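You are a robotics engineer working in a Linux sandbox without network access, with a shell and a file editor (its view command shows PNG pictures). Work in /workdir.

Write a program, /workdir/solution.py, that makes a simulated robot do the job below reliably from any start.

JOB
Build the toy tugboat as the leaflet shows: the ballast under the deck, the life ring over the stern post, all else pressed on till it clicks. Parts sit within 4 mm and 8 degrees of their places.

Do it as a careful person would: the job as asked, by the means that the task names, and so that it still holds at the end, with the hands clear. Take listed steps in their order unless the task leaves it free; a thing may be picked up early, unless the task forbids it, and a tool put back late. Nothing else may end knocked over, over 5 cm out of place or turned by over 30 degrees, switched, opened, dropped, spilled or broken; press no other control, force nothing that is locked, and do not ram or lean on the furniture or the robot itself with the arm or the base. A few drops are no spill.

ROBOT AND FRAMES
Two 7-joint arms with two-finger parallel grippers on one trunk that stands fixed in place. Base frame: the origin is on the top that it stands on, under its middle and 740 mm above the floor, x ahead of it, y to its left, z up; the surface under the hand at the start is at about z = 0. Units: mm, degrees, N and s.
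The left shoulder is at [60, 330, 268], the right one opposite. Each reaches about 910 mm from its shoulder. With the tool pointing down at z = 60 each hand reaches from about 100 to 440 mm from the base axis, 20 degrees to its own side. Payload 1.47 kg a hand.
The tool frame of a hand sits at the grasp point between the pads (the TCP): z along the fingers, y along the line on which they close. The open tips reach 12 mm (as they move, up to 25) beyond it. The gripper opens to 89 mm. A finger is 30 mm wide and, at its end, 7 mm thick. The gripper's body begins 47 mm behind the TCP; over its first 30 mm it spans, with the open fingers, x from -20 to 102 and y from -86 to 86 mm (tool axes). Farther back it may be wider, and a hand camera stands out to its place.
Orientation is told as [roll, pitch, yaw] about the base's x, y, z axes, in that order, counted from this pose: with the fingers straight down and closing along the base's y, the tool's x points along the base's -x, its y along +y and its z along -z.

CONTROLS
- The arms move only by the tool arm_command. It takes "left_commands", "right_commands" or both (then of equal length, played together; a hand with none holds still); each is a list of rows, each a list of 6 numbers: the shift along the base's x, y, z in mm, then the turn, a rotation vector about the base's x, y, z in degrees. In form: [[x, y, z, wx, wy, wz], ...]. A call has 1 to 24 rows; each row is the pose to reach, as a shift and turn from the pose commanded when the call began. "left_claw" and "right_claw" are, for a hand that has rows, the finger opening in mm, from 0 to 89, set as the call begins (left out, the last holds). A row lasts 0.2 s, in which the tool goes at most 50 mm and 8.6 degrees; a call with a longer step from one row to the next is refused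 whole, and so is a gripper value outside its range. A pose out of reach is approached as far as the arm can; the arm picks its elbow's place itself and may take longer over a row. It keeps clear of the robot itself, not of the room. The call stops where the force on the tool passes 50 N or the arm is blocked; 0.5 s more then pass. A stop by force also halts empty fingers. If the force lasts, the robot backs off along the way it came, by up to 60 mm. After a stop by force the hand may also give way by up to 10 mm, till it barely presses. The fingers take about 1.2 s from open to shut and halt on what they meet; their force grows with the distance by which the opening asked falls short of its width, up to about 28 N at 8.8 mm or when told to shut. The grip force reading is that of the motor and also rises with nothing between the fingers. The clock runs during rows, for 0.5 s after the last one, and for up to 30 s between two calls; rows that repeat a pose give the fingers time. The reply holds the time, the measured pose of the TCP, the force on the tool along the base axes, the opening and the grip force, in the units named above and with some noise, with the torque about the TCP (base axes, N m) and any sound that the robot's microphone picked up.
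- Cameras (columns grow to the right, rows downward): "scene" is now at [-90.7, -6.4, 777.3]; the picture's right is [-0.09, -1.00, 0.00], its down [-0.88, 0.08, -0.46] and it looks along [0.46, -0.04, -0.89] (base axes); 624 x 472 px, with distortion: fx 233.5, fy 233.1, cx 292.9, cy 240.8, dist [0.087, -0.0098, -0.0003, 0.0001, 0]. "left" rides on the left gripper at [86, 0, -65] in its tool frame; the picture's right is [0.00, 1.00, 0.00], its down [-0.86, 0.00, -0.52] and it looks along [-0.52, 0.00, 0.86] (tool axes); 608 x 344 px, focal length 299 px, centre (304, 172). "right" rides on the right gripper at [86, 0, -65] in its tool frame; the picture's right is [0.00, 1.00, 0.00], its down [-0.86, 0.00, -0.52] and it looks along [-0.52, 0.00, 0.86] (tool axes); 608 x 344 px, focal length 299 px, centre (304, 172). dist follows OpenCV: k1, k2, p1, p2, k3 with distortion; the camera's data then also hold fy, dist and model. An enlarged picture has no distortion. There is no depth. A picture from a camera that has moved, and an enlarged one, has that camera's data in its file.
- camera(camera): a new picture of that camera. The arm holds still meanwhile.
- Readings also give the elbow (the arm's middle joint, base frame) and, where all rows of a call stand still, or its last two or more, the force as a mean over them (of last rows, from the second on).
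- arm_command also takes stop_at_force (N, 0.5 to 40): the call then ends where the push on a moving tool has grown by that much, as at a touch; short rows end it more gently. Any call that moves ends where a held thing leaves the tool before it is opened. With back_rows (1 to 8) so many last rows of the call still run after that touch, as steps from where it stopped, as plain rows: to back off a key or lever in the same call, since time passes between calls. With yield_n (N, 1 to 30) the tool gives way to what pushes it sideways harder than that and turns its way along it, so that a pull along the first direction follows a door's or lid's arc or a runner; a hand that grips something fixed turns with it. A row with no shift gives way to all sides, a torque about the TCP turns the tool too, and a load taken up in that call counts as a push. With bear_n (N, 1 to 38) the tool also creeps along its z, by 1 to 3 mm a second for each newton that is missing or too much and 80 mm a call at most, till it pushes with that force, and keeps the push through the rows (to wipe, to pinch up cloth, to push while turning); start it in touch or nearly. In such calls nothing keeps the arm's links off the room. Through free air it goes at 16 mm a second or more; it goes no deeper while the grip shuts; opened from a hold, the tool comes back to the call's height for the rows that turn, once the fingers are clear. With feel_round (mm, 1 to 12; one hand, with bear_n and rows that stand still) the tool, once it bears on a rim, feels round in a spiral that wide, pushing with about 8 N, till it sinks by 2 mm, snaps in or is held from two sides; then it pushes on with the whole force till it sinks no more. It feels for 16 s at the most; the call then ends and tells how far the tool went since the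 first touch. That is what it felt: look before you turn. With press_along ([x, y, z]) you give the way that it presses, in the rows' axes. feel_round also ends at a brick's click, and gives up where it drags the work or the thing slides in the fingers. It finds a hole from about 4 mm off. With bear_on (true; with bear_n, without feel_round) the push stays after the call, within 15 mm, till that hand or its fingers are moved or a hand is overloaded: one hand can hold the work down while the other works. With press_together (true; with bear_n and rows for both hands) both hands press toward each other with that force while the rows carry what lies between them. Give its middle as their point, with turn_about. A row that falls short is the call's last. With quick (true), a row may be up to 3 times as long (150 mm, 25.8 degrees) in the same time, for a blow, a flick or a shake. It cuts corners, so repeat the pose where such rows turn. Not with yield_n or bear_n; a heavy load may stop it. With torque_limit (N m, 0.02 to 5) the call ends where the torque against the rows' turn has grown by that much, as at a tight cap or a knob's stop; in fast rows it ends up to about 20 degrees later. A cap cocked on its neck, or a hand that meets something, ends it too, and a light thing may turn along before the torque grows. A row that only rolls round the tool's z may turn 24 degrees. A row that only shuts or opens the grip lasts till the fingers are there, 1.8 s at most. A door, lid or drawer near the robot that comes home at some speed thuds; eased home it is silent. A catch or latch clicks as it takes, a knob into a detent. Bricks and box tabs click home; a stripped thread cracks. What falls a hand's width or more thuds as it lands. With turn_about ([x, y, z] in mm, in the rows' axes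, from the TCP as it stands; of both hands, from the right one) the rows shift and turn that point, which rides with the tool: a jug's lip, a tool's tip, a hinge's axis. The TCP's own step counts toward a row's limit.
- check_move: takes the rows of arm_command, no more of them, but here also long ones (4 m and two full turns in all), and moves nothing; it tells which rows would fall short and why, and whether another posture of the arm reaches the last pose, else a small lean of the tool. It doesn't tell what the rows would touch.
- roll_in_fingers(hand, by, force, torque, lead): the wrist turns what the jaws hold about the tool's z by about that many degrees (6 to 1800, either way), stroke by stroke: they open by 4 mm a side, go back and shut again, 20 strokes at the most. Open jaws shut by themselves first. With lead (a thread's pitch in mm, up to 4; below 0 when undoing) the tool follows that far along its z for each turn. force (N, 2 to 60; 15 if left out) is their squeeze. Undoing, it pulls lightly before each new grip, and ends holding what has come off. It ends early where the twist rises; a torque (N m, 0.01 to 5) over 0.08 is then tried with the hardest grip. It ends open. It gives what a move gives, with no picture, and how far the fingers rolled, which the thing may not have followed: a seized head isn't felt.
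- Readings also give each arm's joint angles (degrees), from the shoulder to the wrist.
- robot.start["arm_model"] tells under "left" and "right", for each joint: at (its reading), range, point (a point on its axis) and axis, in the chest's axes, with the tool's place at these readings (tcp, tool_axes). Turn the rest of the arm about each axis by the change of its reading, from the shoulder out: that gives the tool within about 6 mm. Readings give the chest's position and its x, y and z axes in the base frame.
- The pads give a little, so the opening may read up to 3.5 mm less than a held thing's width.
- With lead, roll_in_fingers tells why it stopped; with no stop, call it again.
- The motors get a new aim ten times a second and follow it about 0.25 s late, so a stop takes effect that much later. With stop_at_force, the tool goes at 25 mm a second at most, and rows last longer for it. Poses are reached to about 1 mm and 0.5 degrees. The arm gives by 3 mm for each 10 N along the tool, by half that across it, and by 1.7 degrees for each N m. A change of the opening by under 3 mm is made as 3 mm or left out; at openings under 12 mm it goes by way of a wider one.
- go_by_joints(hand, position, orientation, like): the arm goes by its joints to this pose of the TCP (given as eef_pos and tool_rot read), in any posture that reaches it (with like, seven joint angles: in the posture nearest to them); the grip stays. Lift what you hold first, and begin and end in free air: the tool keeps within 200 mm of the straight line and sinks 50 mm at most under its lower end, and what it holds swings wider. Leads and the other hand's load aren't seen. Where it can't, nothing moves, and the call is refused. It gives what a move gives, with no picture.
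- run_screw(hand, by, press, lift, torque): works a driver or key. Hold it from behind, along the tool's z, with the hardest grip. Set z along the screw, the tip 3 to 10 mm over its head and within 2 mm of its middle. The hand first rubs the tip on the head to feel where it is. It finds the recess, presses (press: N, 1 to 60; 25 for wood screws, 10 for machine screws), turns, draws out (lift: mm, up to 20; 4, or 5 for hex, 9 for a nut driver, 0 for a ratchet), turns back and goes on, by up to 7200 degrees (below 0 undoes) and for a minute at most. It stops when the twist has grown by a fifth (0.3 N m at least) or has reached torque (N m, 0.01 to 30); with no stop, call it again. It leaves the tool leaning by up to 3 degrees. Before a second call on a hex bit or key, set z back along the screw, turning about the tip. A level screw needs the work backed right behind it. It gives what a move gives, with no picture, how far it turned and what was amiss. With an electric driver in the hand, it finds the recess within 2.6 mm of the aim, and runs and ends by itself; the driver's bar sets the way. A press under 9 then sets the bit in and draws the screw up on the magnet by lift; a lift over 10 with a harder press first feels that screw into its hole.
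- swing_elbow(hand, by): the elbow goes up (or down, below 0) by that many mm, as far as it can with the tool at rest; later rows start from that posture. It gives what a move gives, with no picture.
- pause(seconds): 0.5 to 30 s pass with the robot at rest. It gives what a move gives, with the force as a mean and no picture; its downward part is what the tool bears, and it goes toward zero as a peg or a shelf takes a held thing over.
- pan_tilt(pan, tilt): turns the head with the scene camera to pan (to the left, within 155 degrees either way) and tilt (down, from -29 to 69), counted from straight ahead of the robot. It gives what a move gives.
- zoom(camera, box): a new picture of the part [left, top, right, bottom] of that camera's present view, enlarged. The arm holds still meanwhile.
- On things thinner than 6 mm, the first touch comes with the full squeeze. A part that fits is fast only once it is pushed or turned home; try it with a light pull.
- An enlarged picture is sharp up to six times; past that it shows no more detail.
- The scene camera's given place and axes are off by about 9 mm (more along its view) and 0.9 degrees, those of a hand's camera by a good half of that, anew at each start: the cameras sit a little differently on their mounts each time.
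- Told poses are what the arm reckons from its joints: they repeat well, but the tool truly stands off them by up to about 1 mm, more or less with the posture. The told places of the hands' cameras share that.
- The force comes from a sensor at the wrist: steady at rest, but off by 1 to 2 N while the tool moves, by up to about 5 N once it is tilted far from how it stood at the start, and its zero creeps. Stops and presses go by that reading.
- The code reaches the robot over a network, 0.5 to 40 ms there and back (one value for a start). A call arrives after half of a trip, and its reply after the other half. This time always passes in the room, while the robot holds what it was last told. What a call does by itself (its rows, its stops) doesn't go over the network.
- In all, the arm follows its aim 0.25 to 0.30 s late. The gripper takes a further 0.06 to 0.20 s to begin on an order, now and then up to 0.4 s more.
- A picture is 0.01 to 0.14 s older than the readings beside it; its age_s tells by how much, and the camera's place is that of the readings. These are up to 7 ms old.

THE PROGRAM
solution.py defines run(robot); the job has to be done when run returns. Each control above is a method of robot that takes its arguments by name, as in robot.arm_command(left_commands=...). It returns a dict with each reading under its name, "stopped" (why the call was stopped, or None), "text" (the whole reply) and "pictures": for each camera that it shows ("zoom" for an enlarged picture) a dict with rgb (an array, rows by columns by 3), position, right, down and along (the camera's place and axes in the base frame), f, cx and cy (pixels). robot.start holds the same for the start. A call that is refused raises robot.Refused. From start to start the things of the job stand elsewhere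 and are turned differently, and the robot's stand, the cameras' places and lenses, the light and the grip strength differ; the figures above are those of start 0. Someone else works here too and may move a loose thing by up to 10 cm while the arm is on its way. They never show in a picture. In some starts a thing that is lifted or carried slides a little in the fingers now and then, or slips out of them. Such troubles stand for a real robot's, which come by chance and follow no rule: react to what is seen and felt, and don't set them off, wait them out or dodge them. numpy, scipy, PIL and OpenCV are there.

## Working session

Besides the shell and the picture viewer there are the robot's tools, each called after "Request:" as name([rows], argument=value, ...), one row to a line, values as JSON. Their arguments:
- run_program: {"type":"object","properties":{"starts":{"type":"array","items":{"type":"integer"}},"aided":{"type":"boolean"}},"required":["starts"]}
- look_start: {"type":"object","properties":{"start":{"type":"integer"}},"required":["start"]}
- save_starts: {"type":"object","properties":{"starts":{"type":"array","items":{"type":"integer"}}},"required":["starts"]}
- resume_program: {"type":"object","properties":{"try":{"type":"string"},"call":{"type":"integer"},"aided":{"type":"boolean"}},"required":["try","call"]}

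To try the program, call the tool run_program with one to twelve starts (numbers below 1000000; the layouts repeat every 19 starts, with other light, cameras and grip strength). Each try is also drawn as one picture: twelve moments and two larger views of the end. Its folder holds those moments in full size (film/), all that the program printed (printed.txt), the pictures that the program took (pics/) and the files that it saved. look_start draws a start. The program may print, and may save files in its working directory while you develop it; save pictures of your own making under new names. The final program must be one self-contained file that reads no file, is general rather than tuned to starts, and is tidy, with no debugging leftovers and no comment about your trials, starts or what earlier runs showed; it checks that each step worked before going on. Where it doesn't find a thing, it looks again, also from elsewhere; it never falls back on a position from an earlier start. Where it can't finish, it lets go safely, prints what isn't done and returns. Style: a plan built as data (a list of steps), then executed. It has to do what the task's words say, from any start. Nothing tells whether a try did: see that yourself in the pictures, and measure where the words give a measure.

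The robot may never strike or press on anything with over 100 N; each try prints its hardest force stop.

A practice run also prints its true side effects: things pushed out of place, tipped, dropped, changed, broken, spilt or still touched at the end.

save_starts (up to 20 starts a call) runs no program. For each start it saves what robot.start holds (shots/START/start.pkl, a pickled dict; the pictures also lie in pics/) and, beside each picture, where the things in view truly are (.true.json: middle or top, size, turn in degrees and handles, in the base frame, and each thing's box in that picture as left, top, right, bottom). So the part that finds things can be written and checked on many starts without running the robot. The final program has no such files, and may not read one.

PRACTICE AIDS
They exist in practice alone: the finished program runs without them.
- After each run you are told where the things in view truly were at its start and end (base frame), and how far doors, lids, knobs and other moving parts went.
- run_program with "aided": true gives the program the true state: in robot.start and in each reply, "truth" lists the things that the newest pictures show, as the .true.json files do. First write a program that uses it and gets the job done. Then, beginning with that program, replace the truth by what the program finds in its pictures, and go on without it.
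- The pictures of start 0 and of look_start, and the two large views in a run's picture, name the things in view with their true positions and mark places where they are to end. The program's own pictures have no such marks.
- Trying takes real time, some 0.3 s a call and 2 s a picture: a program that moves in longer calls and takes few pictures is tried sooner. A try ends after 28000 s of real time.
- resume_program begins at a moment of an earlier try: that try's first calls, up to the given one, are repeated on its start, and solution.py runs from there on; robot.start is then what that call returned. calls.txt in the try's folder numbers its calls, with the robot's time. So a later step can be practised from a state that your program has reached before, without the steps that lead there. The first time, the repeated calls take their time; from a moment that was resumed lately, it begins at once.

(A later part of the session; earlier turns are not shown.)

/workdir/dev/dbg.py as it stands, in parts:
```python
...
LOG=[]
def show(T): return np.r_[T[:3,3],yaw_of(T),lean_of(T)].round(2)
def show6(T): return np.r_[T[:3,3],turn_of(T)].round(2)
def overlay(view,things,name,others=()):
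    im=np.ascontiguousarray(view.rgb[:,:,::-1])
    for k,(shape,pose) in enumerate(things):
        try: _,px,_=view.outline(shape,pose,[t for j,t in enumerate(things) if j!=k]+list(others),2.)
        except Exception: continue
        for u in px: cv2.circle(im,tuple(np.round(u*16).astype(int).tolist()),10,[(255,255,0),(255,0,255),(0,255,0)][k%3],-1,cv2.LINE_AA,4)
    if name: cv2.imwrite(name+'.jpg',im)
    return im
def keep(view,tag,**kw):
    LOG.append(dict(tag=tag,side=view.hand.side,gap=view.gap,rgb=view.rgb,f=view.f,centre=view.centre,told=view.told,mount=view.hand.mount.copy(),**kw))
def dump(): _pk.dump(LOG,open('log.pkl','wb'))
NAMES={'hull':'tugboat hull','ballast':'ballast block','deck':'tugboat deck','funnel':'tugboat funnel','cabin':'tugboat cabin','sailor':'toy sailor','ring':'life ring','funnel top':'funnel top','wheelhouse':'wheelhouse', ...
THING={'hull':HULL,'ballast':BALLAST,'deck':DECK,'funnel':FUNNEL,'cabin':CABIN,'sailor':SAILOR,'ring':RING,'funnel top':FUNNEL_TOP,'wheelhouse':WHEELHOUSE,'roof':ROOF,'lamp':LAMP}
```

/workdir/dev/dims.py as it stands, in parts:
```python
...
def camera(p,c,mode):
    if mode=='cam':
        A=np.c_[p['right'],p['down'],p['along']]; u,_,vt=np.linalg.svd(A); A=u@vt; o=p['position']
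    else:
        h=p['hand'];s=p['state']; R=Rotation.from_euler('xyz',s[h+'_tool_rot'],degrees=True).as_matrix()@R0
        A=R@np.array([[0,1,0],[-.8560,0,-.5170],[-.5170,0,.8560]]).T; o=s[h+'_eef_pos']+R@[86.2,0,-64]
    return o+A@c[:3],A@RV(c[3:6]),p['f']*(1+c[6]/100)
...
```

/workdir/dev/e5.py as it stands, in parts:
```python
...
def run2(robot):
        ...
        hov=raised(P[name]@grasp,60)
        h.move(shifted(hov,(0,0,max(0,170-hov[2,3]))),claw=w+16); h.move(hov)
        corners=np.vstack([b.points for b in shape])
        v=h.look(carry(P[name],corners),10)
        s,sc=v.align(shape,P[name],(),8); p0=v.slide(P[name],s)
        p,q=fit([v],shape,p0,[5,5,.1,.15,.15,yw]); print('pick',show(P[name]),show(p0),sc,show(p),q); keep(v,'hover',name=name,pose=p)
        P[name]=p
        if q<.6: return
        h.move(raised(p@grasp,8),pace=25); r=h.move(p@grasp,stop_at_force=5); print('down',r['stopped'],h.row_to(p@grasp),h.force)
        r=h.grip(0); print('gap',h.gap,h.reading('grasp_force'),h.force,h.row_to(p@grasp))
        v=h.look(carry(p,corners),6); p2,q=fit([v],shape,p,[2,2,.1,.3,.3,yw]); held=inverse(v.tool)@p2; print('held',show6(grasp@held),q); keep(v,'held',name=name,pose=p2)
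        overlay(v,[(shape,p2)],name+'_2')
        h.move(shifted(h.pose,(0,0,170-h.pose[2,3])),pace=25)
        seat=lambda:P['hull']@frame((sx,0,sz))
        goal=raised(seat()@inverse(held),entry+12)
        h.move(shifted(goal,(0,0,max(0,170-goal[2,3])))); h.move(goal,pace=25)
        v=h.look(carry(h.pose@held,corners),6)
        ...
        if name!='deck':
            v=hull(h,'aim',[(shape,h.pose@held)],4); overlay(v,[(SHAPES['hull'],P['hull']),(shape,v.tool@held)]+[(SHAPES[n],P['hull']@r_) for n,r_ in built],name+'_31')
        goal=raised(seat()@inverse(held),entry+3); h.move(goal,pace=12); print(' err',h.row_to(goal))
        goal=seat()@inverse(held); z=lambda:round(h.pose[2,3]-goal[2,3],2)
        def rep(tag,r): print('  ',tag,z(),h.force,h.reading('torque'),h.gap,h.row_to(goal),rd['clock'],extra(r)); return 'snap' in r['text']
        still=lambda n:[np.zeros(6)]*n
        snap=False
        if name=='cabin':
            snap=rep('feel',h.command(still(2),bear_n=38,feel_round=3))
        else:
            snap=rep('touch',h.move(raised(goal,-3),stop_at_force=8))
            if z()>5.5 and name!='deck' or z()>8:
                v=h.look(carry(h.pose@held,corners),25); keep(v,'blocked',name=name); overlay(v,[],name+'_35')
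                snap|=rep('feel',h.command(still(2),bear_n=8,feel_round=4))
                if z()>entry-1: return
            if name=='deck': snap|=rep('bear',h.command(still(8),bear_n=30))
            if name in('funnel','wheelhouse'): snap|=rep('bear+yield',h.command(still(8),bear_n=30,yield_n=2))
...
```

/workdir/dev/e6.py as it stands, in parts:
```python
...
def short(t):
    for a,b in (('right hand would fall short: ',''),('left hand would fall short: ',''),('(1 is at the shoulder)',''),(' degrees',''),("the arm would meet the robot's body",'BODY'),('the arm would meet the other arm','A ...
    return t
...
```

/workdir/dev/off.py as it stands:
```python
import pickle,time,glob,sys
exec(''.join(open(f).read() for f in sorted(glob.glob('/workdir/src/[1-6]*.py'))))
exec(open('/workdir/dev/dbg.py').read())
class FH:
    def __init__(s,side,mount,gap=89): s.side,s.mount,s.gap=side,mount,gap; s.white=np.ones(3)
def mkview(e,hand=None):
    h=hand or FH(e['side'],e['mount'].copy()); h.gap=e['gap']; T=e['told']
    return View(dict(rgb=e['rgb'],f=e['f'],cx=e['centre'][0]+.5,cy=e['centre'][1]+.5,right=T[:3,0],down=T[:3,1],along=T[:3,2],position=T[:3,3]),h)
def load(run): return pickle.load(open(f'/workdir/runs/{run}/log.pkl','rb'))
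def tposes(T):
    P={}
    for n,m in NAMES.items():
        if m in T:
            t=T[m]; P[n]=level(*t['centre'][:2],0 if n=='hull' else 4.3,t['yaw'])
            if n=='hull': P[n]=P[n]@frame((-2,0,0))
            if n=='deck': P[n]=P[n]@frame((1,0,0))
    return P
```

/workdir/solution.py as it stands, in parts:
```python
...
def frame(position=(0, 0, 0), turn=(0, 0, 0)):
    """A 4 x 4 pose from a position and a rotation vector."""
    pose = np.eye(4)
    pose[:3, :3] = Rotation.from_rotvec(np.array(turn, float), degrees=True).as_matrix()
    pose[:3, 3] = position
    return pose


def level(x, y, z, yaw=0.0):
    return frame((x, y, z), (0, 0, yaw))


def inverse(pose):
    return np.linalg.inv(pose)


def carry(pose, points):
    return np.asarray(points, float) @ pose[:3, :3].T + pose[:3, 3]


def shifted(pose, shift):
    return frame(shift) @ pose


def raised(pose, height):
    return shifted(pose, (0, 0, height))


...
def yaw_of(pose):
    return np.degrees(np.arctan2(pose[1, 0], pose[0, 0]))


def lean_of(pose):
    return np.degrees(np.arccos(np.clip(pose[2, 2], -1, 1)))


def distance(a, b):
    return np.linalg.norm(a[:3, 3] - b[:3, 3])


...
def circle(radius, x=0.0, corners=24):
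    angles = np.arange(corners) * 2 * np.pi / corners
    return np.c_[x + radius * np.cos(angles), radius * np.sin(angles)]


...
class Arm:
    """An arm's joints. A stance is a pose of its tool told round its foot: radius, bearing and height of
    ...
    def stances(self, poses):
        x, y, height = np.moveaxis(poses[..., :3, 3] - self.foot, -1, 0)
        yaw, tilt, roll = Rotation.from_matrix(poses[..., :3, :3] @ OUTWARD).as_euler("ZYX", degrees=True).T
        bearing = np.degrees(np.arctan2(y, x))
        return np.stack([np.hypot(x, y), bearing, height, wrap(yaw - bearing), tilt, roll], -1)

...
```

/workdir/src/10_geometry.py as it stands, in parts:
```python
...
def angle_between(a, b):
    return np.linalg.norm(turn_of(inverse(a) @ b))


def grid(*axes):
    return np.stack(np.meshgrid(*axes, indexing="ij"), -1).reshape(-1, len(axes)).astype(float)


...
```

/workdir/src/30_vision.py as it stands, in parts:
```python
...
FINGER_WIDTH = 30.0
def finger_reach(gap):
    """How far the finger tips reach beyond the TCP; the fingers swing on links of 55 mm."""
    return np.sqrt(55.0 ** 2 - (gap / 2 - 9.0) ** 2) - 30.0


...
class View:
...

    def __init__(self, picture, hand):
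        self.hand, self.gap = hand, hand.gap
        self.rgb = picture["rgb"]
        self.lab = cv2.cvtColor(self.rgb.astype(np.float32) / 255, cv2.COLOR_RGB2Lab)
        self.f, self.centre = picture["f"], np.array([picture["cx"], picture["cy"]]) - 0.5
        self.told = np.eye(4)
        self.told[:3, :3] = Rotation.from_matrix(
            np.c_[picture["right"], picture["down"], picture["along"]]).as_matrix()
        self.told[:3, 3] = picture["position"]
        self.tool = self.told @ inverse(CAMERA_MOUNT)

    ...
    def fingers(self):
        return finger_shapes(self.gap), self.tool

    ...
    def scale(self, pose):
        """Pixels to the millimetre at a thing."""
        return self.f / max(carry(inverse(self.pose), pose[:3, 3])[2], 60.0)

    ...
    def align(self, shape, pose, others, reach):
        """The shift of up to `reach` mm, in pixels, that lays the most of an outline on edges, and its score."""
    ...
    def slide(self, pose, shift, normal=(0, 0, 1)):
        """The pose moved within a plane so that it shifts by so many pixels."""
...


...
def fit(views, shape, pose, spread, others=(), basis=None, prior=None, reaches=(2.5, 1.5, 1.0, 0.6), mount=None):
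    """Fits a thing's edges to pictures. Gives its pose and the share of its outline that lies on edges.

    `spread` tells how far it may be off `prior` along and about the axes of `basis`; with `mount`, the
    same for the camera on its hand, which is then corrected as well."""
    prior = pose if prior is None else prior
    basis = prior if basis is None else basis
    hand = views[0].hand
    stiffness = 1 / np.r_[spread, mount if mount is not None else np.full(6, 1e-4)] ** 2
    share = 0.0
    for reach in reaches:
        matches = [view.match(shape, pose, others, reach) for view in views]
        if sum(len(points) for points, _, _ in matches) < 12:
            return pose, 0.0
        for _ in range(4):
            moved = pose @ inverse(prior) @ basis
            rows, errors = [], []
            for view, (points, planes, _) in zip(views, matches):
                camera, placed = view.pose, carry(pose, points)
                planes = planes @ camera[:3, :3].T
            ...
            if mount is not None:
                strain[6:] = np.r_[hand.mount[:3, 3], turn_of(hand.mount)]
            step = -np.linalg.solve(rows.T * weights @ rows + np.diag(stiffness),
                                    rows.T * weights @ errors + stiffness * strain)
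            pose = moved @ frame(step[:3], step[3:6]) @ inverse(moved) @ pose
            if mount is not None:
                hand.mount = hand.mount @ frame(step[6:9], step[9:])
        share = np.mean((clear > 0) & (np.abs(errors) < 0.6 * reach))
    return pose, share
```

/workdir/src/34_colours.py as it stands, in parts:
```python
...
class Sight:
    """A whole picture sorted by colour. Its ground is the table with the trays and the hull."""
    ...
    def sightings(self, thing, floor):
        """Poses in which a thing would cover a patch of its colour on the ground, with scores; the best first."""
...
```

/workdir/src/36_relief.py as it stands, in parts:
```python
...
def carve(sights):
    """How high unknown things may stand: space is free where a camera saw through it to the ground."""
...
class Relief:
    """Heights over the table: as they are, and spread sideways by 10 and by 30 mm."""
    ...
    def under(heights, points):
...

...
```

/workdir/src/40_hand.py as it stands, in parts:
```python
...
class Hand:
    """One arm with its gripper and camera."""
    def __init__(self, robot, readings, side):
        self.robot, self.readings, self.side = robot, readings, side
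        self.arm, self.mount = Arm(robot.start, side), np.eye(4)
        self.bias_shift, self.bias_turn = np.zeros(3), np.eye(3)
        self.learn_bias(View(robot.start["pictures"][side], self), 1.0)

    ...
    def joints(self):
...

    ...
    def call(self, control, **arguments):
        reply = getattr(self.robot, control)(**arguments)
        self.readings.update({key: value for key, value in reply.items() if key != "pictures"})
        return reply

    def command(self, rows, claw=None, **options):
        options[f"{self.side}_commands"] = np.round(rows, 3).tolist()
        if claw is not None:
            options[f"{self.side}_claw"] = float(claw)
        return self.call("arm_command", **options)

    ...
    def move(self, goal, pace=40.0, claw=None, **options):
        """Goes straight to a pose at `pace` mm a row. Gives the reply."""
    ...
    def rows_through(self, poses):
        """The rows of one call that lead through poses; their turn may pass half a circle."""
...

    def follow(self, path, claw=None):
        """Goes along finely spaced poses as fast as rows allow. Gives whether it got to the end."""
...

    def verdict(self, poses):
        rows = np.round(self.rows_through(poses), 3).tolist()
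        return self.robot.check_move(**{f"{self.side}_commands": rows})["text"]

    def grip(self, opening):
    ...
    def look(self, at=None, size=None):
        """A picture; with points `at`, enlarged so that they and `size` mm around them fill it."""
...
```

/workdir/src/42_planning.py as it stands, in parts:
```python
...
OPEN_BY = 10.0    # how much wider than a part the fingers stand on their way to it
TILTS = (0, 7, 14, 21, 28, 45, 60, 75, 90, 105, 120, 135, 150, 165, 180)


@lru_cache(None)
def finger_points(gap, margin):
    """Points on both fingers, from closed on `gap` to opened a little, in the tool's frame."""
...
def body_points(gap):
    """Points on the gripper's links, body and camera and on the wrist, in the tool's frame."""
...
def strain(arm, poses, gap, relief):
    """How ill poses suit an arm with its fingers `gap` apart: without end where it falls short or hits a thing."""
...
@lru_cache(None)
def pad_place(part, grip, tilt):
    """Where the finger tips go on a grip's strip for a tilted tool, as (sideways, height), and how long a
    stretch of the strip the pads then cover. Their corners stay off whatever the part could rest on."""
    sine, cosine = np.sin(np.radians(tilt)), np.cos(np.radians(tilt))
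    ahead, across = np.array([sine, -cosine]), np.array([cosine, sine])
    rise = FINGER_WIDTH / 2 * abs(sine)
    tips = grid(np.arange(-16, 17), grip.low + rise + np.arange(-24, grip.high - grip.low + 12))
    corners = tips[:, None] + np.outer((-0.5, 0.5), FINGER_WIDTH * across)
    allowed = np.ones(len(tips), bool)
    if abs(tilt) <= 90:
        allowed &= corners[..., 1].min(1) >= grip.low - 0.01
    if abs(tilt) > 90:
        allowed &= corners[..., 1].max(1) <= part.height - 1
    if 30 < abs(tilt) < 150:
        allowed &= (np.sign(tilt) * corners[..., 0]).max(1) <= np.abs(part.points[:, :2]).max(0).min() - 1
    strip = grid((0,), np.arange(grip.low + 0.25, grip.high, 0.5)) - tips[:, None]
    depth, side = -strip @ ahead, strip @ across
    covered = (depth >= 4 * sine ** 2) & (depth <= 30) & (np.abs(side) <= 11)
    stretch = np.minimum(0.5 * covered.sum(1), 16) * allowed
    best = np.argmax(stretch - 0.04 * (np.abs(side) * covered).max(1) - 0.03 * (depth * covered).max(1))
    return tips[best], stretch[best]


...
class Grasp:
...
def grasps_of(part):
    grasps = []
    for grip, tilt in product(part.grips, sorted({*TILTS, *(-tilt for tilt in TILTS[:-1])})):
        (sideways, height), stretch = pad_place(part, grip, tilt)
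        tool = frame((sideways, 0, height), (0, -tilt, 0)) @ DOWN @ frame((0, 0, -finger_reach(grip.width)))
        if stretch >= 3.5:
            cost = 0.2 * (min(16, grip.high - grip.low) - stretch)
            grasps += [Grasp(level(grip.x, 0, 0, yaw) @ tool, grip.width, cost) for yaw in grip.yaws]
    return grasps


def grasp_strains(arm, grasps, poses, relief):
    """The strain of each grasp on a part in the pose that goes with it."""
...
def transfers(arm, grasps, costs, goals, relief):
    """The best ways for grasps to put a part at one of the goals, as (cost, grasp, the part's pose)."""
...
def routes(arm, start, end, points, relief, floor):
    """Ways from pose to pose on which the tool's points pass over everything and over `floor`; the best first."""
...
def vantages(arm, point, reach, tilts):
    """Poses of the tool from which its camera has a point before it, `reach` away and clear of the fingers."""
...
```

```bash
cd /workdir && python3 - <<'E'
s=open('/workdir/src/42_planning.py').read()
s=s.replace('''def pad_place(part, grip, tilt):
    """Where the finger tips go on a grip's strip for a tilted tool, as (sideways, height), and how long a
    stretch of the strip the pads then cover. Their corners stay off whatever the part could rest on."""''','''def pad_place(part, grip, tilt, play):
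    """Where the finger tips go on a grip's strip for a tilted tool, as (sideways, height), and how long a stretch
    of it lies within `play` of the pads' middle. Their corners stay off whatever the part could rest on."""''')
s=s.replace("(np.abs(side) <= 11)","(np.abs(side) <= play)")
s=s.replace("@lru_cache(None)\ndef pad_place","def pad_place")
s=s.replace('''    for grip, tilt in product(part.grips, sorted({*TILTS, *(-tilt for tilt in TILTS[:-1])})):
        (sideways, height), stretch = pad_place(part, grip, tilt)
''','''    for grip, (tilt, play) in product(part.grips, PAD_SETTINGS):
        (sideways, height), stretch = pad_place(part, grip, tilt, play)
''')
s=s.replace("cost = 0.2 * (min(16, grip.high - grip.low) - stretch)","cost = 1.5 * (1 - stretch / min(16, grip.high - grip.low)) + 0.04 * play")
s=s.replace('''TILTS = (0, 7, 14, 21, 28, 45, 60, 75, 90, 105, 120, 135, 150, 165, 180)''','''PAD_SETTINGS = [(0, 0), (180, 0), *product((-14, -7, 7, 14), (3,)),
                *product((-28, -21, -14, 14, 21, 28, *range(45, 180, 15), *range(-165, -30, 15)), (11,))]''')
s=s.replace("(np.abs(side) <= play)","(np.abs(side) <= play + 0.1)")
open('/workdir/src/42_planning.py','w').write(s)

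s=open('/workdir/src/30_vision.py').read()
s=s.replace('''    for reach in reaches:
        matches =''','''    for reach in np.maximum(reaches, 1.0 / max(view.scale(pose) for view in views)):
        matches =''')
s+='''
def measure(view, thing, pose, others, reach=8.0):
    """A thing's pose when it has slid or turned a little on what it rests on, and the share that fits."""
    pose = view.slide(pose, view.align(thing.shape, pose, others, reach)[0])
    middle = frame(carry(pose, thing.middle))
    spins = lean_of(pose) > 1 or len(thing.same_at) < 3
    fitted, share = fit([view], thing.shape, pose, [5, 5, 0.5, 0.15, 0.15, 5 if spins else 0.01], others, middle,
                        reaches=(4, 2.5, 1.5, 1.0, 0.6))
    return level(*carry(fitted, thing.middle), yaw_of(fitted @ inverse(pose))) @ inverse(middle) @ pose, share


def measure_slip(view, thing, pose, others):
    """A held part's pose when it may have slid along the fingers, and the share that fits."""
    guesses = [shifted(pose, axis * slip) for slip in range(-14, 15) for axis in (view.tool[:3, 2], pose[:3, 2])]
    guesses.sort(key=lambda guess: -view.align(thing.shape, guess, others, 0.5)[1])
    basis = view.tool.copy()
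    basis[:3, 3] = carry(pose, thing.middle)
    spread = [0.3, 0.2, 1.5, 0.2, 0.5, 2 if thing is BALLAST else 0.1]
    return max((fit([view], thing.shape, guess, spread, others, basis, reaches=(1.5, 1.0, 0.6))
                for guess in (pose, *guesses[:5:2])), key=lambda result: result[1])
'''
open('/workdir/src/30_vision.py','w').write(s.replace('return pose, share\n\n\ndef measure(','return pose, share\n\n\ndef measure('))

s=open('/workdir/src/40_hand.py').read()
s=s.replace('''        self.arm, self.mount = Arm(robot.start, side), np.eye(4)
''','''        self.arm, self.mount, self.clicks = Arm(robot.start, side), np.eye(4), 0
''')
s=s.replace('''        return reply

    def command''','''        self.clicks += "snap" in reply["text"]
        return reply

    def command''')
s=s.replace('''    def verdict(self, poses):
        rows = np.round(self.rows_through(poses), 3).tolist()
        return self.robot.check_move(**{f"{self.side}_commands": rows})["text"]
''','''    def can(self, poses):
        rows = np.round(self.rows_through(poses), 3).tolist()
        return "every row is in reach" in self.robot.check_move(**{f"{self.side}_commands": rows})["text"]

    def bear(self, force, **options):
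        """Pushes straight down with that reading of the force."""
        return self.command(np.zeros((4, 6)), bear_n=float(np.clip(force, 1, 38)), press_along=[0, 0, -1], **options)
''')
open('/workdir/src/40_hand.py','w').write(s)
E
cat > src/50_table.py <<'E'

# ---------------------------------------------------------------- what is known of the table

class Table:
    """Where the trays, the hull and the loose parts are, and which parts are on the boat."""

    def __init__(self):
        self.unknown = np.full(MAP_CELLS, TALLEST, np.float32)
        self.trays, self.places, self.mounted = [], {}, []

    def seat(self, part):
        return self.places[HULL] @ frame(part.seat)

    def seats(self, part):
        return [self.seat(part) @ level(0, 0, 0, yaw) for yaw in part.same_at]

    def boat(self):
        if HULL not in self.places:
            return []
        return [(HULL, self.places[HULL])] + [(part, self.seat(part)) for part in self.mounted]

    def things(self, but=None):
        loose = [(thing, pose) for thing, pose in self.places.items() if thing is not HULL]
        return [(thing, pose) for thing, pose in self.boat() + loose if thing is not but]

    def around(self, thing):
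        """The shapes that may hide a thing."""
        return [(other.shape, pose) for other, pose in self.things(thing)]

    def relief(self, but=None):
        return Relief(self.unknown, [(TRAY, pose) for pose in self.trays] + self.things(but))

    def top(self):
        """The height over which a hand passes the boat and all loose parts, wherever they stand."""
        return 12 + max([HULL.height] + [part.seat[2] + part.height for part in self.mounted])

    def floors(self, thing):
        """A function that tells how high a thing rests at a place."""
        if thing in (HULL, TRAY):
            return lambda place: 0.0
        relief = Relief(0 * self.unknown, [(TRAY, pose) for pose in self.trays] + self.boat())
        spots = grid(range(-8, 9, 4), range(-8, 9, 4))
        return lambda place: float(np.median(relief.under(relief.exact, place[:2] + spots)))

    def notice(self, sights, but=None):
        """Takes note of whatever shows clearly in the pictures and isn't known to be there."""
        for thing in (TRAY, HULL, *PARTS):
            if thing is but or thing in self.mounted:
                continue
            floor = self.floors(thing)
            found = [(*sighting, sight.view) for sight in sights for sighting in sight.sightings(thing, floor)]
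            found = [sighting for sighting in sorted(found, key=lambda s: -s[0]) if sighting[0] > 0.8]
            if thing is TRAY:
                self.notice_trays(found)
            elif found and not self.is_near(thing, found[0][1], 15):
                _, pose, view = found[0]
                self.places[thing] = self.headed(view, thing, pose)[0] if len(thing.same_at) == 1 else pose

    def notice_trays(self, found):
        seen = []
        for _, pose, view in found:
            if all(distance(pose, other) > 150 for other in seen):
                seen.append(measure(view, TRAY, pose, ())[0])
        self.trays = seen + [old for old in self.trays if all(distance(old, new) > 150 for new in seen)]

    def is_near(self, thing, pose, within):
        return (thing in self.places and
                np.linalg.norm(carry(pose, thing.middle) - carry(self.places[thing], thing.middle)) < within)

    def headed(self, view, thing, pose):
        """Measures hull or deck, whichever end is the bow."""
        return max((measure(view, thing, pose @ level(0, 0, 0, yaw), ()) for yaw in (0, 180)), key=lambda f: f[1])

    def spots(self, part, near, feet):
        """A few free places on the table where a part can be put down and taken anew."""
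        relief, places = self.relief(part), grid(range(100, 640, 20), range(-560, 570, 20))
        radius = np.abs(part.points[:, :2]).max() + 10
        around = places[:, None] + np.vstack([circle(radius), circle(radius / 2)])
        reach = np.linalg.norm(places[:, None] - np.array(feet)[:, :2], axis=2)
        costs = (np.linalg.norm(places - near[:2], axis=1) + np.linalg.norm(places - self.places[HULL][:2, 3], axis=1)
                 + 6 * np.maximum(260 - reach.min(1), 0) + 2 * np.maximum(reach.max(1) - 560, 0)
                 + relief.under(relief.wide, places[:, None] + circle(90)).mean(1) * 3)
        chosen = []
        for place in places[np.argsort(costs)][relief.under(relief.wide, around).max(1)[np.argsort(costs)] == 0]:
            if len(chosen) < 4 and all(np.linalg.norm(place - other) > 70 for other in chosen):
                chosen.append(place)
        return chosen
E
cat > src/60_job.py <<'E'

# ---------------------------------------------------------------- the job

PARKED = (380, 80, 350, 0, 0, 0)
LOOKOUTS = [(radius, bearing, 400, 0, -25, 0) for radius, bearing in ((270, 30), (470, -5), (330, -55), (250, -15))]


class Setback(Exception):
    """Something didn't go as planned. The step is taken up anew."""


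@dataclass
class Load:
    """A part in a hand; `held` is its pose in the tool's frame."""
    hand: Hand
    part: Thing
    width: float
    held: np.ndarray
    misses: int = 0

    @property
    def points(self):
        return carry(self.held, self.part.points)


class Job:
    def __init__(self, robot):
        readings = dict(robot.start)
        self.hands = [Hand(robot, readings, side) for side in ("left", "right")]
        self.table, self.load, self.sights, self.hints = Table(), None, [], {}

    # ------------------------------------------------------------ getting about

    def stance(self, hand, stance):
        """A stance of the left arm as a pose of either hand."""
        return hand.arm.poses(np.multiply(stance, [1, np.sign(hand.arm.foot[1]), 1, 1, 1, 1]))

    def is_parked(self, hand):
        return distance(hand.pose, self.stance(hand, PARKED)) < 30

    def park(self, hand):
        if not self.is_parked(hand):
            self.travel(hand, self.stance(hand, PARKED), alone=False)

    def make_way(self, hand):
        for other in self.hands:
            if other is not hand:
                self.park(other)

    def outline(self, hand, gap=None, load=None):
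        """The points of a hand and of what it holds, which may slide a little."""
        gap = min(round(hand.gap if gap is None else gap), 79)
        if load is None:
            load = self.load.points if self.load and self.load.hand is hand else np.zeros((0, 3))
        return np.vstack([finger_points(gap, 1.0)[::5], body_points(gap), load, load + [0, 0, 6]])

    def find_way(self, hand, legs, relief):
        """A way for the first of some legs, if the arm can go them all.

        A leg is the pose at its end, the pose to which the tool sinks from there, and the hand's points."""
        start, marks, ways = hand.pose, [], []
        for end, goal, points in legs:
            found = routes(hand.arm, start, end, points, relief, self.table.top())[:3]
            way = next((way for way in found if hand.can([*marks, *way[::25], goal])), None)
            if way is None:
                return None
            start, marks, ways = goal, [*marks, *way[::25], goal], [*ways, way]
        return ways[0]

    def go(self, hand, way, end, claw=None):
        """Rises to a way, follows it and sinks to its end."""
        arrived = distance(hand.pose, way[0]) < 3 or not hand.move(way[0], pace=25)["stopped"]
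        arrived = arrived and hand.follow(way, claw)
        arrived = arrived and (distance(hand.pose, end) < 3 or not hand.move(end, pace=25)["stopped"])
        self.check_load()
        if not arrived or distance(hand.pose, end) > 6:
            raise Setback(f"the {hand.side} hand fell short of its aim")

    def travel(self, hand, end, alone=True):
        if alone:
            self.make_way(hand)
        way = self.find_way(hand, [(end, end, self.outline(hand))], self.table.relief())
        if way is None:
            raise Setback(f"the {hand.side} hand has no free way")
        self.go(hand, way, end)

    def visit(self, hand, poses, costs):
        """Goes to the best of some poses that the hand can get to."""
        self.make_way(hand)
        relief = self.table.relief()
        costs = costs + strain(hand.arm, poses, min(round(hand.gap), 79), relief)
        for pose in poses[np.argsort(costs)[:min(10, np.isfinite(costs).sum())]]:
            way = self.find_way(hand, [(pose, pose, self.outline(hand))], relief)
            if way is not None:
                return self.go(hand, way, pose)
        raise Setback(f"the {hand.side} hand can't get to where it has to")

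    def look_at(self, hand, point, reach, twist=0, tilts=(-30, -15, 0)):
        poses = vantages(hand.arm, point, reach, tilts)
        self.visit(hand, poses, np.abs(hand.arm.stances(poses)[:, 3] - twist) / 20)

    def hand_for(self, point):
        if self.load:
            return self.load.hand
        return min(self.hands, key=lambda hand: abs(np.linalg.norm((point - hand.arm.foot)[:2]) - 330)
                   + 150 * self.is_parked(hand))

    # ------------------------------------------------------------ finding things

    def survey(self):
        """Looks over the whole table."""
        sights = []
        for hand in [self.load.hand] if self.load else sorted(self.hands, key=self.is_parked):
            for stance in LOOKOUTS:
                self.travel(hand, self.stance(hand, stance))
                sights.append(Sight(hand.look()))
        if not self.load:
            self.sights, self.table.unknown = sights, carve(sights)
        self.table.notice(sights, self.load and self.load.part)

    def search(self, thing):
        """Makes sure that a thing's place is known: looks where it last was, then everywhere."""
        if thing not in self.table.places and thing in self.hints:
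            hand = self.hand_for(self.hints[thing])
            self.look_at(hand, self.hints.pop(thing), 380, tilts=(-30, -15))
            self.table.notice([Sight(hand.look())], self.load and self.load.part)
        if thing not in self.table.places:
            self.survey()
        if thing not in self.table.places:
            raise Setback(f"the {thing.name} is nowhere to be seen")

    def lose(self, thing, why):
        self.hints[thing] = self.table.places.pop(thing)[:3, 3] * [1, 1, 0]
        raise Setback(why)

    def hidden_by(self, hand, thing):
        """The shapes that may hide a thing from a hand's camera."""
        load = self.load
        return self.table.around(thing) + ([(load.part.shape, hand.pose @ load.held)] if load else [])

    def locate(self, hand, thing):
        """Measures a loose thing closely from where the hand is, however it lies."""
        table, known = self.table, self.table.places[thing]
        sight = Sight(hand.look())
        guesses = []
        for _, pose in sight.sightings(thing, table.floors(thing)):
            if len(guesses) < 5 and all(angle_between(pose, other) > 35 for other in guesses):
                guesses.append(pose)
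        view = hand.look(carry(guesses[0] if guesses else known, thing.points), 12)
        others = self.hidden_by(hand, thing)
        pose, share = max((measure(view, thing, guess, others) for guess in (known, *guesses)), key=lambda f: f[1])
        if share < 0.6:
            self.lose(thing, f"the {thing.name} isn't where it was")
        table.places[thing] = min((pose @ level(0, 0, 0, yaw) for yaw in thing.same_at),
                                  key=lambda turned_pose: angle_between(turned_pose, known))
        if thing is not HULL:
            table.notice([sight], thing)

    def track_hull(self, hand):
        """Measures the hull anew. Gives the picture."""
        hull = self.table.places[HULL]
        hull = level(*hull[:2, 3], 0, yaw_of(hull))
        view = hand.look(np.vstack([carry(pose, thing.points) for thing, pose in self.table.boat()]), 10)
        pose, share = measure(view, HULL, hull, self.hidden_by(hand, HULL))
        if share < 0.75:
            self.lose(HULL, "the hull isn't where it was")
        self.table.places[HULL] = pose
        return view

    def calibrate(self, side):
        """Finds how a hand's camera sits on its mount, from the hull as seen from three sides."""
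        hand = next(hand for hand in self.hands if hand.side == side)
        self.search(HULL)
        hull, views = self.table.places[HULL], []
        for twist in (0, -100, 100):
            self.look_at(hand, carry(hull, HULL.middle), 230, twist, tilts=(0,))
            views.append(hand.look(carry(hull, HULL.points), 25))
        hand.mount = np.eye(4)
        pose, share = fit(views, HULL.shape, level(*hull[:2, 3], 0, yaw_of(hull)), [8, 8, 0.3, 0.1, 0.1, 5],
                          reaches=(16, 12, 8, 5, 3, 2, 1.2, 0.8, 0.6), mount=[4, 4, 4, 0.6, 0.6, 0.6])
        if share < 0.8:
            hand.mount = np.eye(4)
            self.lose(HULL, "the hull didn't show alike from all sides")
        self.table.places[HULL] = level(*pose[:3, 3], yaw_of(pose))

    def chart(self):
        """Reads the survey's pictures again, now that the cameras are known."""
        self.table.unknown, self.table.places = carve(self.sights), {HULL: self.table.places[HULL]}
        self.table.notice(self.sights, HULL)

    # ------------------------------------------------------------ taking and putting

    def check_load(self):
        load = self.load
        if load and load.hand.gap < load.width - 4:
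            self.load, self.hints[load.part] = None, load.hand.pose[:3, 3] * [1, 1, 0]
            load.hand.grip(89)
            load.hand.call("pause", seconds=1.5)
            raise Setback(f"the {load.part.name} slipped out of the fingers")

    def goal_sets(self, part, near, mount=True):
        """Where a part is to go: its seat; failing that, a free spot from which it can be taken better."""
        if mount:
            yield self.table.seats(part)
        spots = self.table.spots(part, near, [hand.arm.foot for hand in self.hands])
        upright = [level(0, 0, 0, yaw) for yaw in range(0, 360, 30)]
        for poses in (upright, [pose for pose in part.lyings if 45 < lean_of(pose) < 135][::2]):
            if spots and poses:
                yield [shifted(pose, (*spot, 0)) for spot in spots for pose in poses]

    def above(self, part, goal):
        """A part's pose over a goal, clear of the boat."""
        lowest = carry(goal, part.points)[:, 2].min()
        return raised(goal, max(self.table.top() + 6 - lowest, part.entry + 22))

    def choose_grasp(self, part):
        """The hand and grasp that suit a part's place and its goal best, with the way there."""
        place, grasps, relief = self.table.places[part], grasps_of(part), self.table.relief(part)
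        costs = {hand: grasp_strains(hand.arm, grasps, place, relief) + [grasp.cost for grasp in grasps]
                 + 0.7 * self.is_parked(hand) for hand in self.hands}
        for goals in self.goal_sets(part, place[:3, 3]):
            options = [(*option, hand) for hand in self.hands
                       for option in transfers(hand.arm, grasps, costs[hand], goals, relief)]
            refused = []
            for _, grasp, goal, hand in sorted(options, key=lambda option: option[0]):
                take, put = place @ grasp.tool, goal @ grasp.tool
                if len(refused) > 15 or any(hand is other and angle_between(take, a) < 16 and distance(put, b) < 50
                                            and angle_between(put, b) < 31 for other, a, b in refused):
                    continue
                self.make_way(hand)
                carried = self.outline(hand, grasp.width, carry(inverse(grasp.tool), part.points))
                way = self.find_way(hand, [(raised(take, 60), take, self.outline(hand, grasp.width)),
                                           (self.above(part, goal) @ grasp.tool, put, carried)], relief)
                if way is not None:
                    return hand, grasp, way
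                refused.append((hand, take, put))
        self.lose(part, f"no hand can take the {part.name} where it lies")

    def fetch(self, part):
        table = self.table
        self.search(part)
        hand, grasp, way = self.choose_grasp(part)
        planned = table.places[part] @ grasp.tool
        self.go(hand, way, raised(planned, 60), grasp.width + OPEN_BY)
        self.locate(hand, part)
        place = table.places[part]
        take = place @ grasp.tool
        if (distance(take, planned) > 15 or angle_between(take, planned) > 20
                or np.isinf(grasp_strains(hand.arm, [grasp], place, table.relief(part))[0])):
            raise Setback(f"the {part.name} needs another grasp")
        hand.move(raised(take, 45), pace=15)
        if hand.move(take, stop_at_force=5)["stopped"] and distance(hand.pose, take) > 2:
            hand.move(raised(hand.pose, 50), pace=20)
            raise Setback(f"the fingers met something beside the {part.name}")
        hand.grip(0)
        view = hand.look(carry(place, part.points), 6)
        pose, share = measure(view, part, place, table.around(part), 2.0)
        if abs(hand.gap - grasp.width) > 1.6:
            self.let_go(hand, grasp.width + OPEN_BY)
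            raise Setback(f"the fingers didn't close on the {part.name} as they should")
        self.load = Load(hand, part, grasp.width, inverse(view.tool) @ (pose if share > 0.5 else place))
        del table.places[part]

    def let_go(self, hand, opening):
        hand.grip(opening)
        self.load = None
        hand.move(raised(hand.pose, max(50, self.table.top() + 25 - hand.pose[2, 3])), pace=20)

    def deliver(self, mount=True):
        """Takes the load to its seat or, failing that, to a free spot."""
        load = self.load
        hand, part, relief = load.hand, load.part, self.table.relief()
        grasp = Grasp(inverse(load.held), load.width, 0)
        for goals in self.goal_sets(part, hand.pose[:3, 3], mount and load.misses < 3):
            options = sorted(transfers(hand.arm, [grasp], np.zeros(1), goals, relief), key=lambda option: option[0])
            for _, _, goal in options[:8]:
                end = self.above(part, goal) @ grasp.tool
                way = self.find_way(hand, [(end, goal @ grasp.tool, self.outline(hand, load.width))], relief)
                if way is not None:
                    self.go(hand, way, end)
                    return self.insert(goal) if distance(goal, self.table.seat(part)) < 1 else self.put_down(goal)
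        raise Setback(f"there is no way on with the {part.name}")

    def follow_slip(self):
        """Measures where the load now sits in the fingers."""
        load = self.load
        view = load.hand.look(carry(load.hand.pose, load.points), 12)
        pose, share = measure_slip(view, load.part, view.tool @ load.held, self.table.around(load.part))
        if share > 0.6:
            load.held = inverse(view.tool) @ pose
        self.check_load()

    def put_down(self, goal):
        load = self.load
        hand = load.hand
        self.follow_slip()
        hand.move(raised(goal, 15) @ inverse(load.held), pace=15)
        hand.move(raised(goal, -8) @ inverse(load.held), stop_at_force=4)
        self.check_load()
        self.table.places[load.part] = goal
        self.let_go(hand, load.width + OPEN_BY)

    def insert(self, goal):
        """Lowers the load onto its seat and presses it home."""
        load, table = self.load, self.table
        hand, part = load.hand, load.part
        on_hull = inverse(table.places[HULL]) @ goal
        if part is DECK:
            hand.move(hand.pose @ frame((0, self.free_side(hand), 0)))
        self.track_hull(hand)
        self.follow_slip()
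        goal = table.places[HULL] @ on_hull @ inverse(load.held)
        hand.move(raised(goal, hand.pose[2, 3] - goal[2, 3]), pace=25)
        hand.move(raised(goal, part.entry + 8), pace=15)
        clicks, idle = hand.clicks, hand.force[2]
        hand.move(raised(goal, -8), stop_at_force=8)
        self.check_load()
        if hand.pose[2, 3] - goal[2, 3] > 4 and load.misses:
            hand.bear(idle + 8, feel_round=3)
        if hand.pose[2, 3] - goal[2, 3] > 4 and hand.clicks == clicks:
            hand.move(raised(hand.pose, part.entry + 10), pace=15)
            load.misses += 1
            raise Setback(f"the {part.name} didn't go onto its seat")
        if part.clicks:
            self.press(hand, idle, clicks, (20, 28))
        self.let_go(hand, load.width + 7)
        self.hints[part] = goal[:3, 3] * [1, 1, 0]
        self.check_seat(hand, part)
        if part.clicks and hand.clicks == clicks:
            self.press_from_above(hand, part)
        table.mounted.append(part)

    def free_side(self, hand):
        sides = np.array([hand.pose @ frame((0, side, 0)) for side in (-70, 70)])
        return (-70, 70)[np.argmin(strain(hand.arm, sides, self.load.width, self.table.relief()))]

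    def press(self, hand, idle, clicks, forces):
        """Pushes harder and harder till it clicks or the fingers slide, then eases off."""
        height = hand.pose[2, 3]
        for force in forces:
            if hand.clicks > clicks or hand.pose[2, 3] < height - 6:
                break
            hand.bear(idle + force)
        if hand.force[2] > idle + 5:
            hand.bear(idle + 2)

    def press_from_above(self, hand, part):
        """Presses a part home with the tips of the shut fingers."""
        crown = carry(self.table.seat(part), (12, 0, 14) if part is DECK else (0, 0, part.height))
        twist, tilt = grid(np.arange(-150, 151, 15), (-14, -7, 0, 7, 14, 21, 28)).T
        poses = hand.arm.poses(np.c_[np.tile(hand.arm.stances(frame(crown))[:3], (len(twist), 1)), twist, tilt, 0 * tilt])
        tips = np.c_[np.sign(tilt) * (FINGER_WIDTH / 2 - 1), 0 * tilt, 0 * tilt + finger_reach(0)]
        poses[:, :3, 3] -= (poses[:, :3, :3] @ tips[..., None])[..., 0]
        hand.grip(0)
        costs = strain(hand.arm, poses + frame((0, 0, 1)) - np.eye(4), 0, self.table.relief())
        before = self.table.places[HULL]
        self.visit(hand, poses + frame((0, 0, 45)) - np.eye(4), costs + np.abs(twist - hand.arm.stances(hand.pose)[3]) / 60)
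        goal = raised(hand.pose, -45)
        self.track_hull(hand)
        goal = self.table.places[HULL] @ inverse(before) @ goal
        hand.move(raised(goal, 12), pace=15)
        clicks, idle = hand.clicks, hand.force[2]
        hand.move(raised(goal, -4), stop_at_force=5)
        self.press(hand, idle, clicks, (20, 28, 38))
        hand.move(raised(goal, 60), pace=20, claw=60)
        self.check_seat(hand, part)
        if hand.clicks == clicks:
            print(f"The {part.name} made no click.")

    def check_seat(self, hand, part):
        view = self.track_hull(hand)
        seat = self.table.seat(part)
        pose, share = fit([view], part.shape, seat, [0.5, 0.5, 3, 0.5, 0.5, 1], self.table.around(part))
        if share < 0.55 or distance(pose, seat) > 3.5:
            raise Setback(f"the {part.name} isn't on its seat")

    # ------------------------------------------------------------ the steps

    def clear(self):
        """Takes both hands out of the way."""
        for hand in sorted(self.hands, key=lambda hand: -abs(hand.pose[1, 3])):
            self.park(hand)

    def mount(self, part):
        for _ in range(4):
            self.search(HULL)
            if not self.load:
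                self.fetch(part)
            self.deliver()
            if part in self.table.mounted:
                return
        raise Setback(f"the {part.name} can't be taken to its seat")


PLAN = [
    (Job.clear,),
    (Job.survey,),
    (Job.calibrate, "right"),
    (Job.calibrate, "left"),
    (Job.chart,),
    *((Job.mount, part) for part in PARTS),
    (Job.clear,),
]


def run(robot):
    job = Job(robot)
    for action, *arguments in PLAN:
        for _ in range(10):
            try:
                action(job, *arguments)
                break
            except (Setback, robot.Refused) as setback:
                print(f"Setback: {setback}.")
        else:
            print("Not done:", ", ".join(part.name for part in PARTS if part not in job.table.mounted))
            return
    print("The tugboat is built.")
E
cat > dev/hooks.py <<'E'

# ---- development hooks
import time as _t, functools as _ft, traceback as _tb
_J=[None]; _N=[0]; _T0=_t.time()
def _clock(): return _J[0].hands[0].readings['clock'] if _J[0] else 0
def say(*a): print(f'[{_clock():6.1f} #{_N[0]}]',*a)
def _wrap(owner,name,after=None,before=None):
    f=owner[name] if isinstance(owner,dict) else getattr(owner,name)
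    @_ft.wraps(f)
    def g(*a,**k):
        if before: before(*a,**k)
        r=f(*a,**k)
        if after: after(r,*a,**k)
        return r
    if isinstance(owner,dict): owner[name]=g
    else: setattr(owner,name,g)
_wrap(Job,'__init__',lambda r,s,robot:_J.__setitem__(0,s))
def _called(r,h,control,**k):
    _N[0]+=1
    ex=[l for l in r['text'].split('\n') if l.startswith(('heard','stopped','the ')) and 'as much as was asked' not in l and control=='arm_command']
    if 'bear_n' in k or 'stop_at_force' in k or ex:
        say('   ',h.side,{a:b for a,b in k.items() if a in('bear_n','stop_at_force','feel_round')},'stop' if r['stopped'] else '',h.pose[:3,3].round(1),'F',h.force,'gap',h.gap,[e[:150] for e in ex])
    if 'truth' in r:
        for t in r['truth']: TRUE[t['name']]=t
TRUE={}
_wrap(Hand,'call',_called)
def _can(self,poses):
    _N[0]+=1
    t=self.robot.check_move(**{f"{self.side}_commands":np.round(self.rows_through(poses),3).tolist()})['text']
    if 'every row is in reach' not in t: say('    cannot',self.side,len(poses),t[:140].replace('\n',' '))
    return 'every row is in reach' in t
Hand.can=_can
def _pic(view,things,tag,**kw):
    overlay(view,[(t.shape,p) for t,p in things],f'{_N[0]:03d}_{tag}'.replace(' ','_'))
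    keep(view,tag,n=_N[0],things=[(t.name,p) for t,p in things],**kw)
def _true(th):
    t=TRUE.get(NAMES[[k for k in THING if THING[k] is th][0]]); return (t['centre'],t['yaw'],t['tilt']) if t else ''
_M=[]
_wrap(globals(),'measure',lambda r,view,thing,*a,**k:_M.append((view,thing,*r)))
_wrap(globals(),'measure_slip',lambda r,view,thing,pose,o:(say('  slip',thing.name,show6(inverse(pose)@r[0]),round(r[1],2)),_pic(view,[(thing,r[0])],'slip '+thing.name,before=pose)))
_F=[]
_wrap(globals(),'fit',lambda r,views,*a,**k:_F.append((views,*r)))
def _report(name,text):
    f=getattr(Job,name)
    def g(self,*a,**k):
        _M.clear(); _F.clear()
        try: return f(self,*a,**k)
        finally:
            try: text(self,*a,**k)
            except Exception as e: say('hook',name,repr(e))
    setattr(Job,name,g)
def _located(j,hand,thing):
    M=[m for m in _M if m[1] is thing]; v,_,p,q=max(M,key=lambda m:m[3]); say('  locate',thing.name,show(p),[round(float(m[3]),2) for m in M],_true(thing)); _pic(v,[(thing,p)],'locate '+thing.name)
_report('locate',_located)
def _tracked(j,hand):
    v,_,p,q=_M[-1]; say('  hull',show(p),round(q,2),_true(HULL)); _pic(v,[(HULL,p)]+[(t,p@frame(t.seat)) for t in j.table.mounted],'hull')
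_report('track_hull',_tracked)
def _seat(j,hand,part):
    V,p,q=_F[-1]; say('  seat',part.name,show6(inverse(j.table.seat(part))@p),round(q,2),_true(part)); _pic(V[0],[(part,p)],'seat '+part.name)
_report('check_seat',_seat)
def _cal(j,side):
    V,p,q=_F[-1]; say('calibrate',side,show(p),round(q,2),show6(V[0].hand.mount),_true(HULL))
    for v in V: keep(v,'cal')
_report('calibrate',_cal)
def _fetched(j,part):
    if j.load: v,_,p,q=_M[-1]; say('  held',part.name,round(q,2),'gap',j.load.hand.gap); _pic(v,[(part,p)],'held '+part.name)
_report('fetch',_fetched)
_wrap(Job,'choose_grasp',lambda r,j,part:say('==',part.name,r[0].side,r[0].arm.stances(j.table.places[part]@r[1].tool).round(),'w',r[1].width,'top',r[2][:,2,3].max().round()))
_wrap(Job,'insert',before=lambda j,goal:say('  insert',j.load.hand.arm.stances(goal@inverse(j.load.held)).round(1),j.load.hand.joints.round()))
_wrap(Job,'put_down',before=lambda j,goal:say('  put down',show(goal)))
_wrap(Job,'press_from_above',before=lambda j,h,p:say('  top press',p.name))
_wrap(Sight,'__init__',lambda r,s,v:keep(v,'sight',n=_N[0]))
PLAN=[(getattr(Job,a.__name__),*r) for a,*r in PLAN]
_run=run
def run(robot):
    try: _run(robot)
    except Exception: say(_tb.format_exc())
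    finally:
        say('end, real',round(_t.time()-_T0)); 
        for e in LOG: e['rgb']=cv2.imencode('.png',e['rgb'])[1]
        dump()
E
sed -i "s/^def load(run):.*/def load(run):\n    L=pickle.load(open(f'\/workdir\/runs\/{run}\/log.pkl','rb'))\n    for e in L:\n        if 'rgb' in e and e['rgb'].ndim<3: e['rgb']=cv2.imdecode(e['rgb'],1)\n    return L/" dev/off.py
cat > build.sh <<'E'
#!/bin/sh
# usage: build.sh [dev]
cd /workdir
if [ "$1" = dev ]; then cat src/[1-6]*.py dev/dbg.py dev/hooks.py > solution.py; else cat src/[1-6]*.py > solution.py; fi
python3 -c "import solution" && rm -rf __pycache__
E
chmod +x build.sh; ./build.sh dev; sed -i '2,3d' dev/s4.py; python3 dev/s4.py 19 20 23 33 35 36
```

```text
19  ball:r7.0/-70,-56,t0/135 deck:r1.8/29,32,t0/123 funn:r4.0/-1,1,t21/150 cabi:r2.2/80,35,t0/134 sail:l-0.0/0,-14,t0/138 life:r3.5/7,13,t0/133 funn:r5.6/-32,1,t21/158 whee:r2.3/-81,35,t0/143 roof:r0.8/-64,35,t0/160 lamp:r3.5/7,5,t14/176 6
20  ball:l8.9/121,18,t28/139 deck:l3.1/-140,-74,t0/123 funn:l0.0/-4,-2,t0/151 cabi:r0.5/-13,28,t0/134 sail:l0.2/-6,-63,t0/129 life:l1.8/5,-67,t0/135 funn:l0.0/-7,-2,t0/154 whee:r0.6/-16,28,t0/143 roof:l0.5/-62,-70,t0/160 lamp:l1.4/18,5,t7/175 6
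23  ball:l8.6/30,79,t28/139 deck:l2.1/-58,-11,t0/123 funn:r4.6/1,4,t21/150 cabi:l2.3/-13,-10,t0/134 sail:l0.9/-1,-9,t0/138 life:r3.7/6,15,t0/135 funn:r5.9/-28,4,t21/158 whee:r2.7/-79,39,t0/143 roof:r1.0/-61,39,t0/160 lamp:r3.5/-4,-6,t14/176 5
33  ball:r8.3/-77,39,t0/135 deck:l2.3/-66,-96,t0/123 funn:r4.9/-5,-1,t21/150 cabi:l2.8/-11,87,t0/143 sail:r0.3/1,-62,t0/129 life:r3.8/-1,-27,t0/134 funn:r6.7/-2,-1,t28/158 whee:r4.1/-81,-53,t7/148 roof:r2.0/-64,-53,t0/160 lamp:r4.0/-6,7,t21/177 4
35  ball:l7.0/-24,59,t28/139 deck:l4.0/-105,-47,t0/123 funn:r0.0/1,0,t0/151 cabi:r0.1/44,0,t0/134 sail:r6.2/-73,0,t0/130 life:r8.4/-43,0,t0/135 funn:l1.4/-4,-5,t0/154 whee:l0.2/-27,-44,t0/143 roof:l1.0/-24,-44,t0/160 lamp:r3.9/-2,0,t14/176 4
36  ball:l7.5/-49,-11,t14/138 deck:l4.9/-115,-104,t0/123 funn:l0.0/-4,-4,t0/151 cabi:r1.0/40,-46,t0/134 sail:r9.5/-22,-51,t0/248 life:l7.0/0,65,t14/138 funn:l2.2/-1,-4,t0/154 whee:l0.8/-24,82,t0/143 roof:l2.4/-22,82,t0/160 lamp:l5.2/61,7,t0/173 4
```

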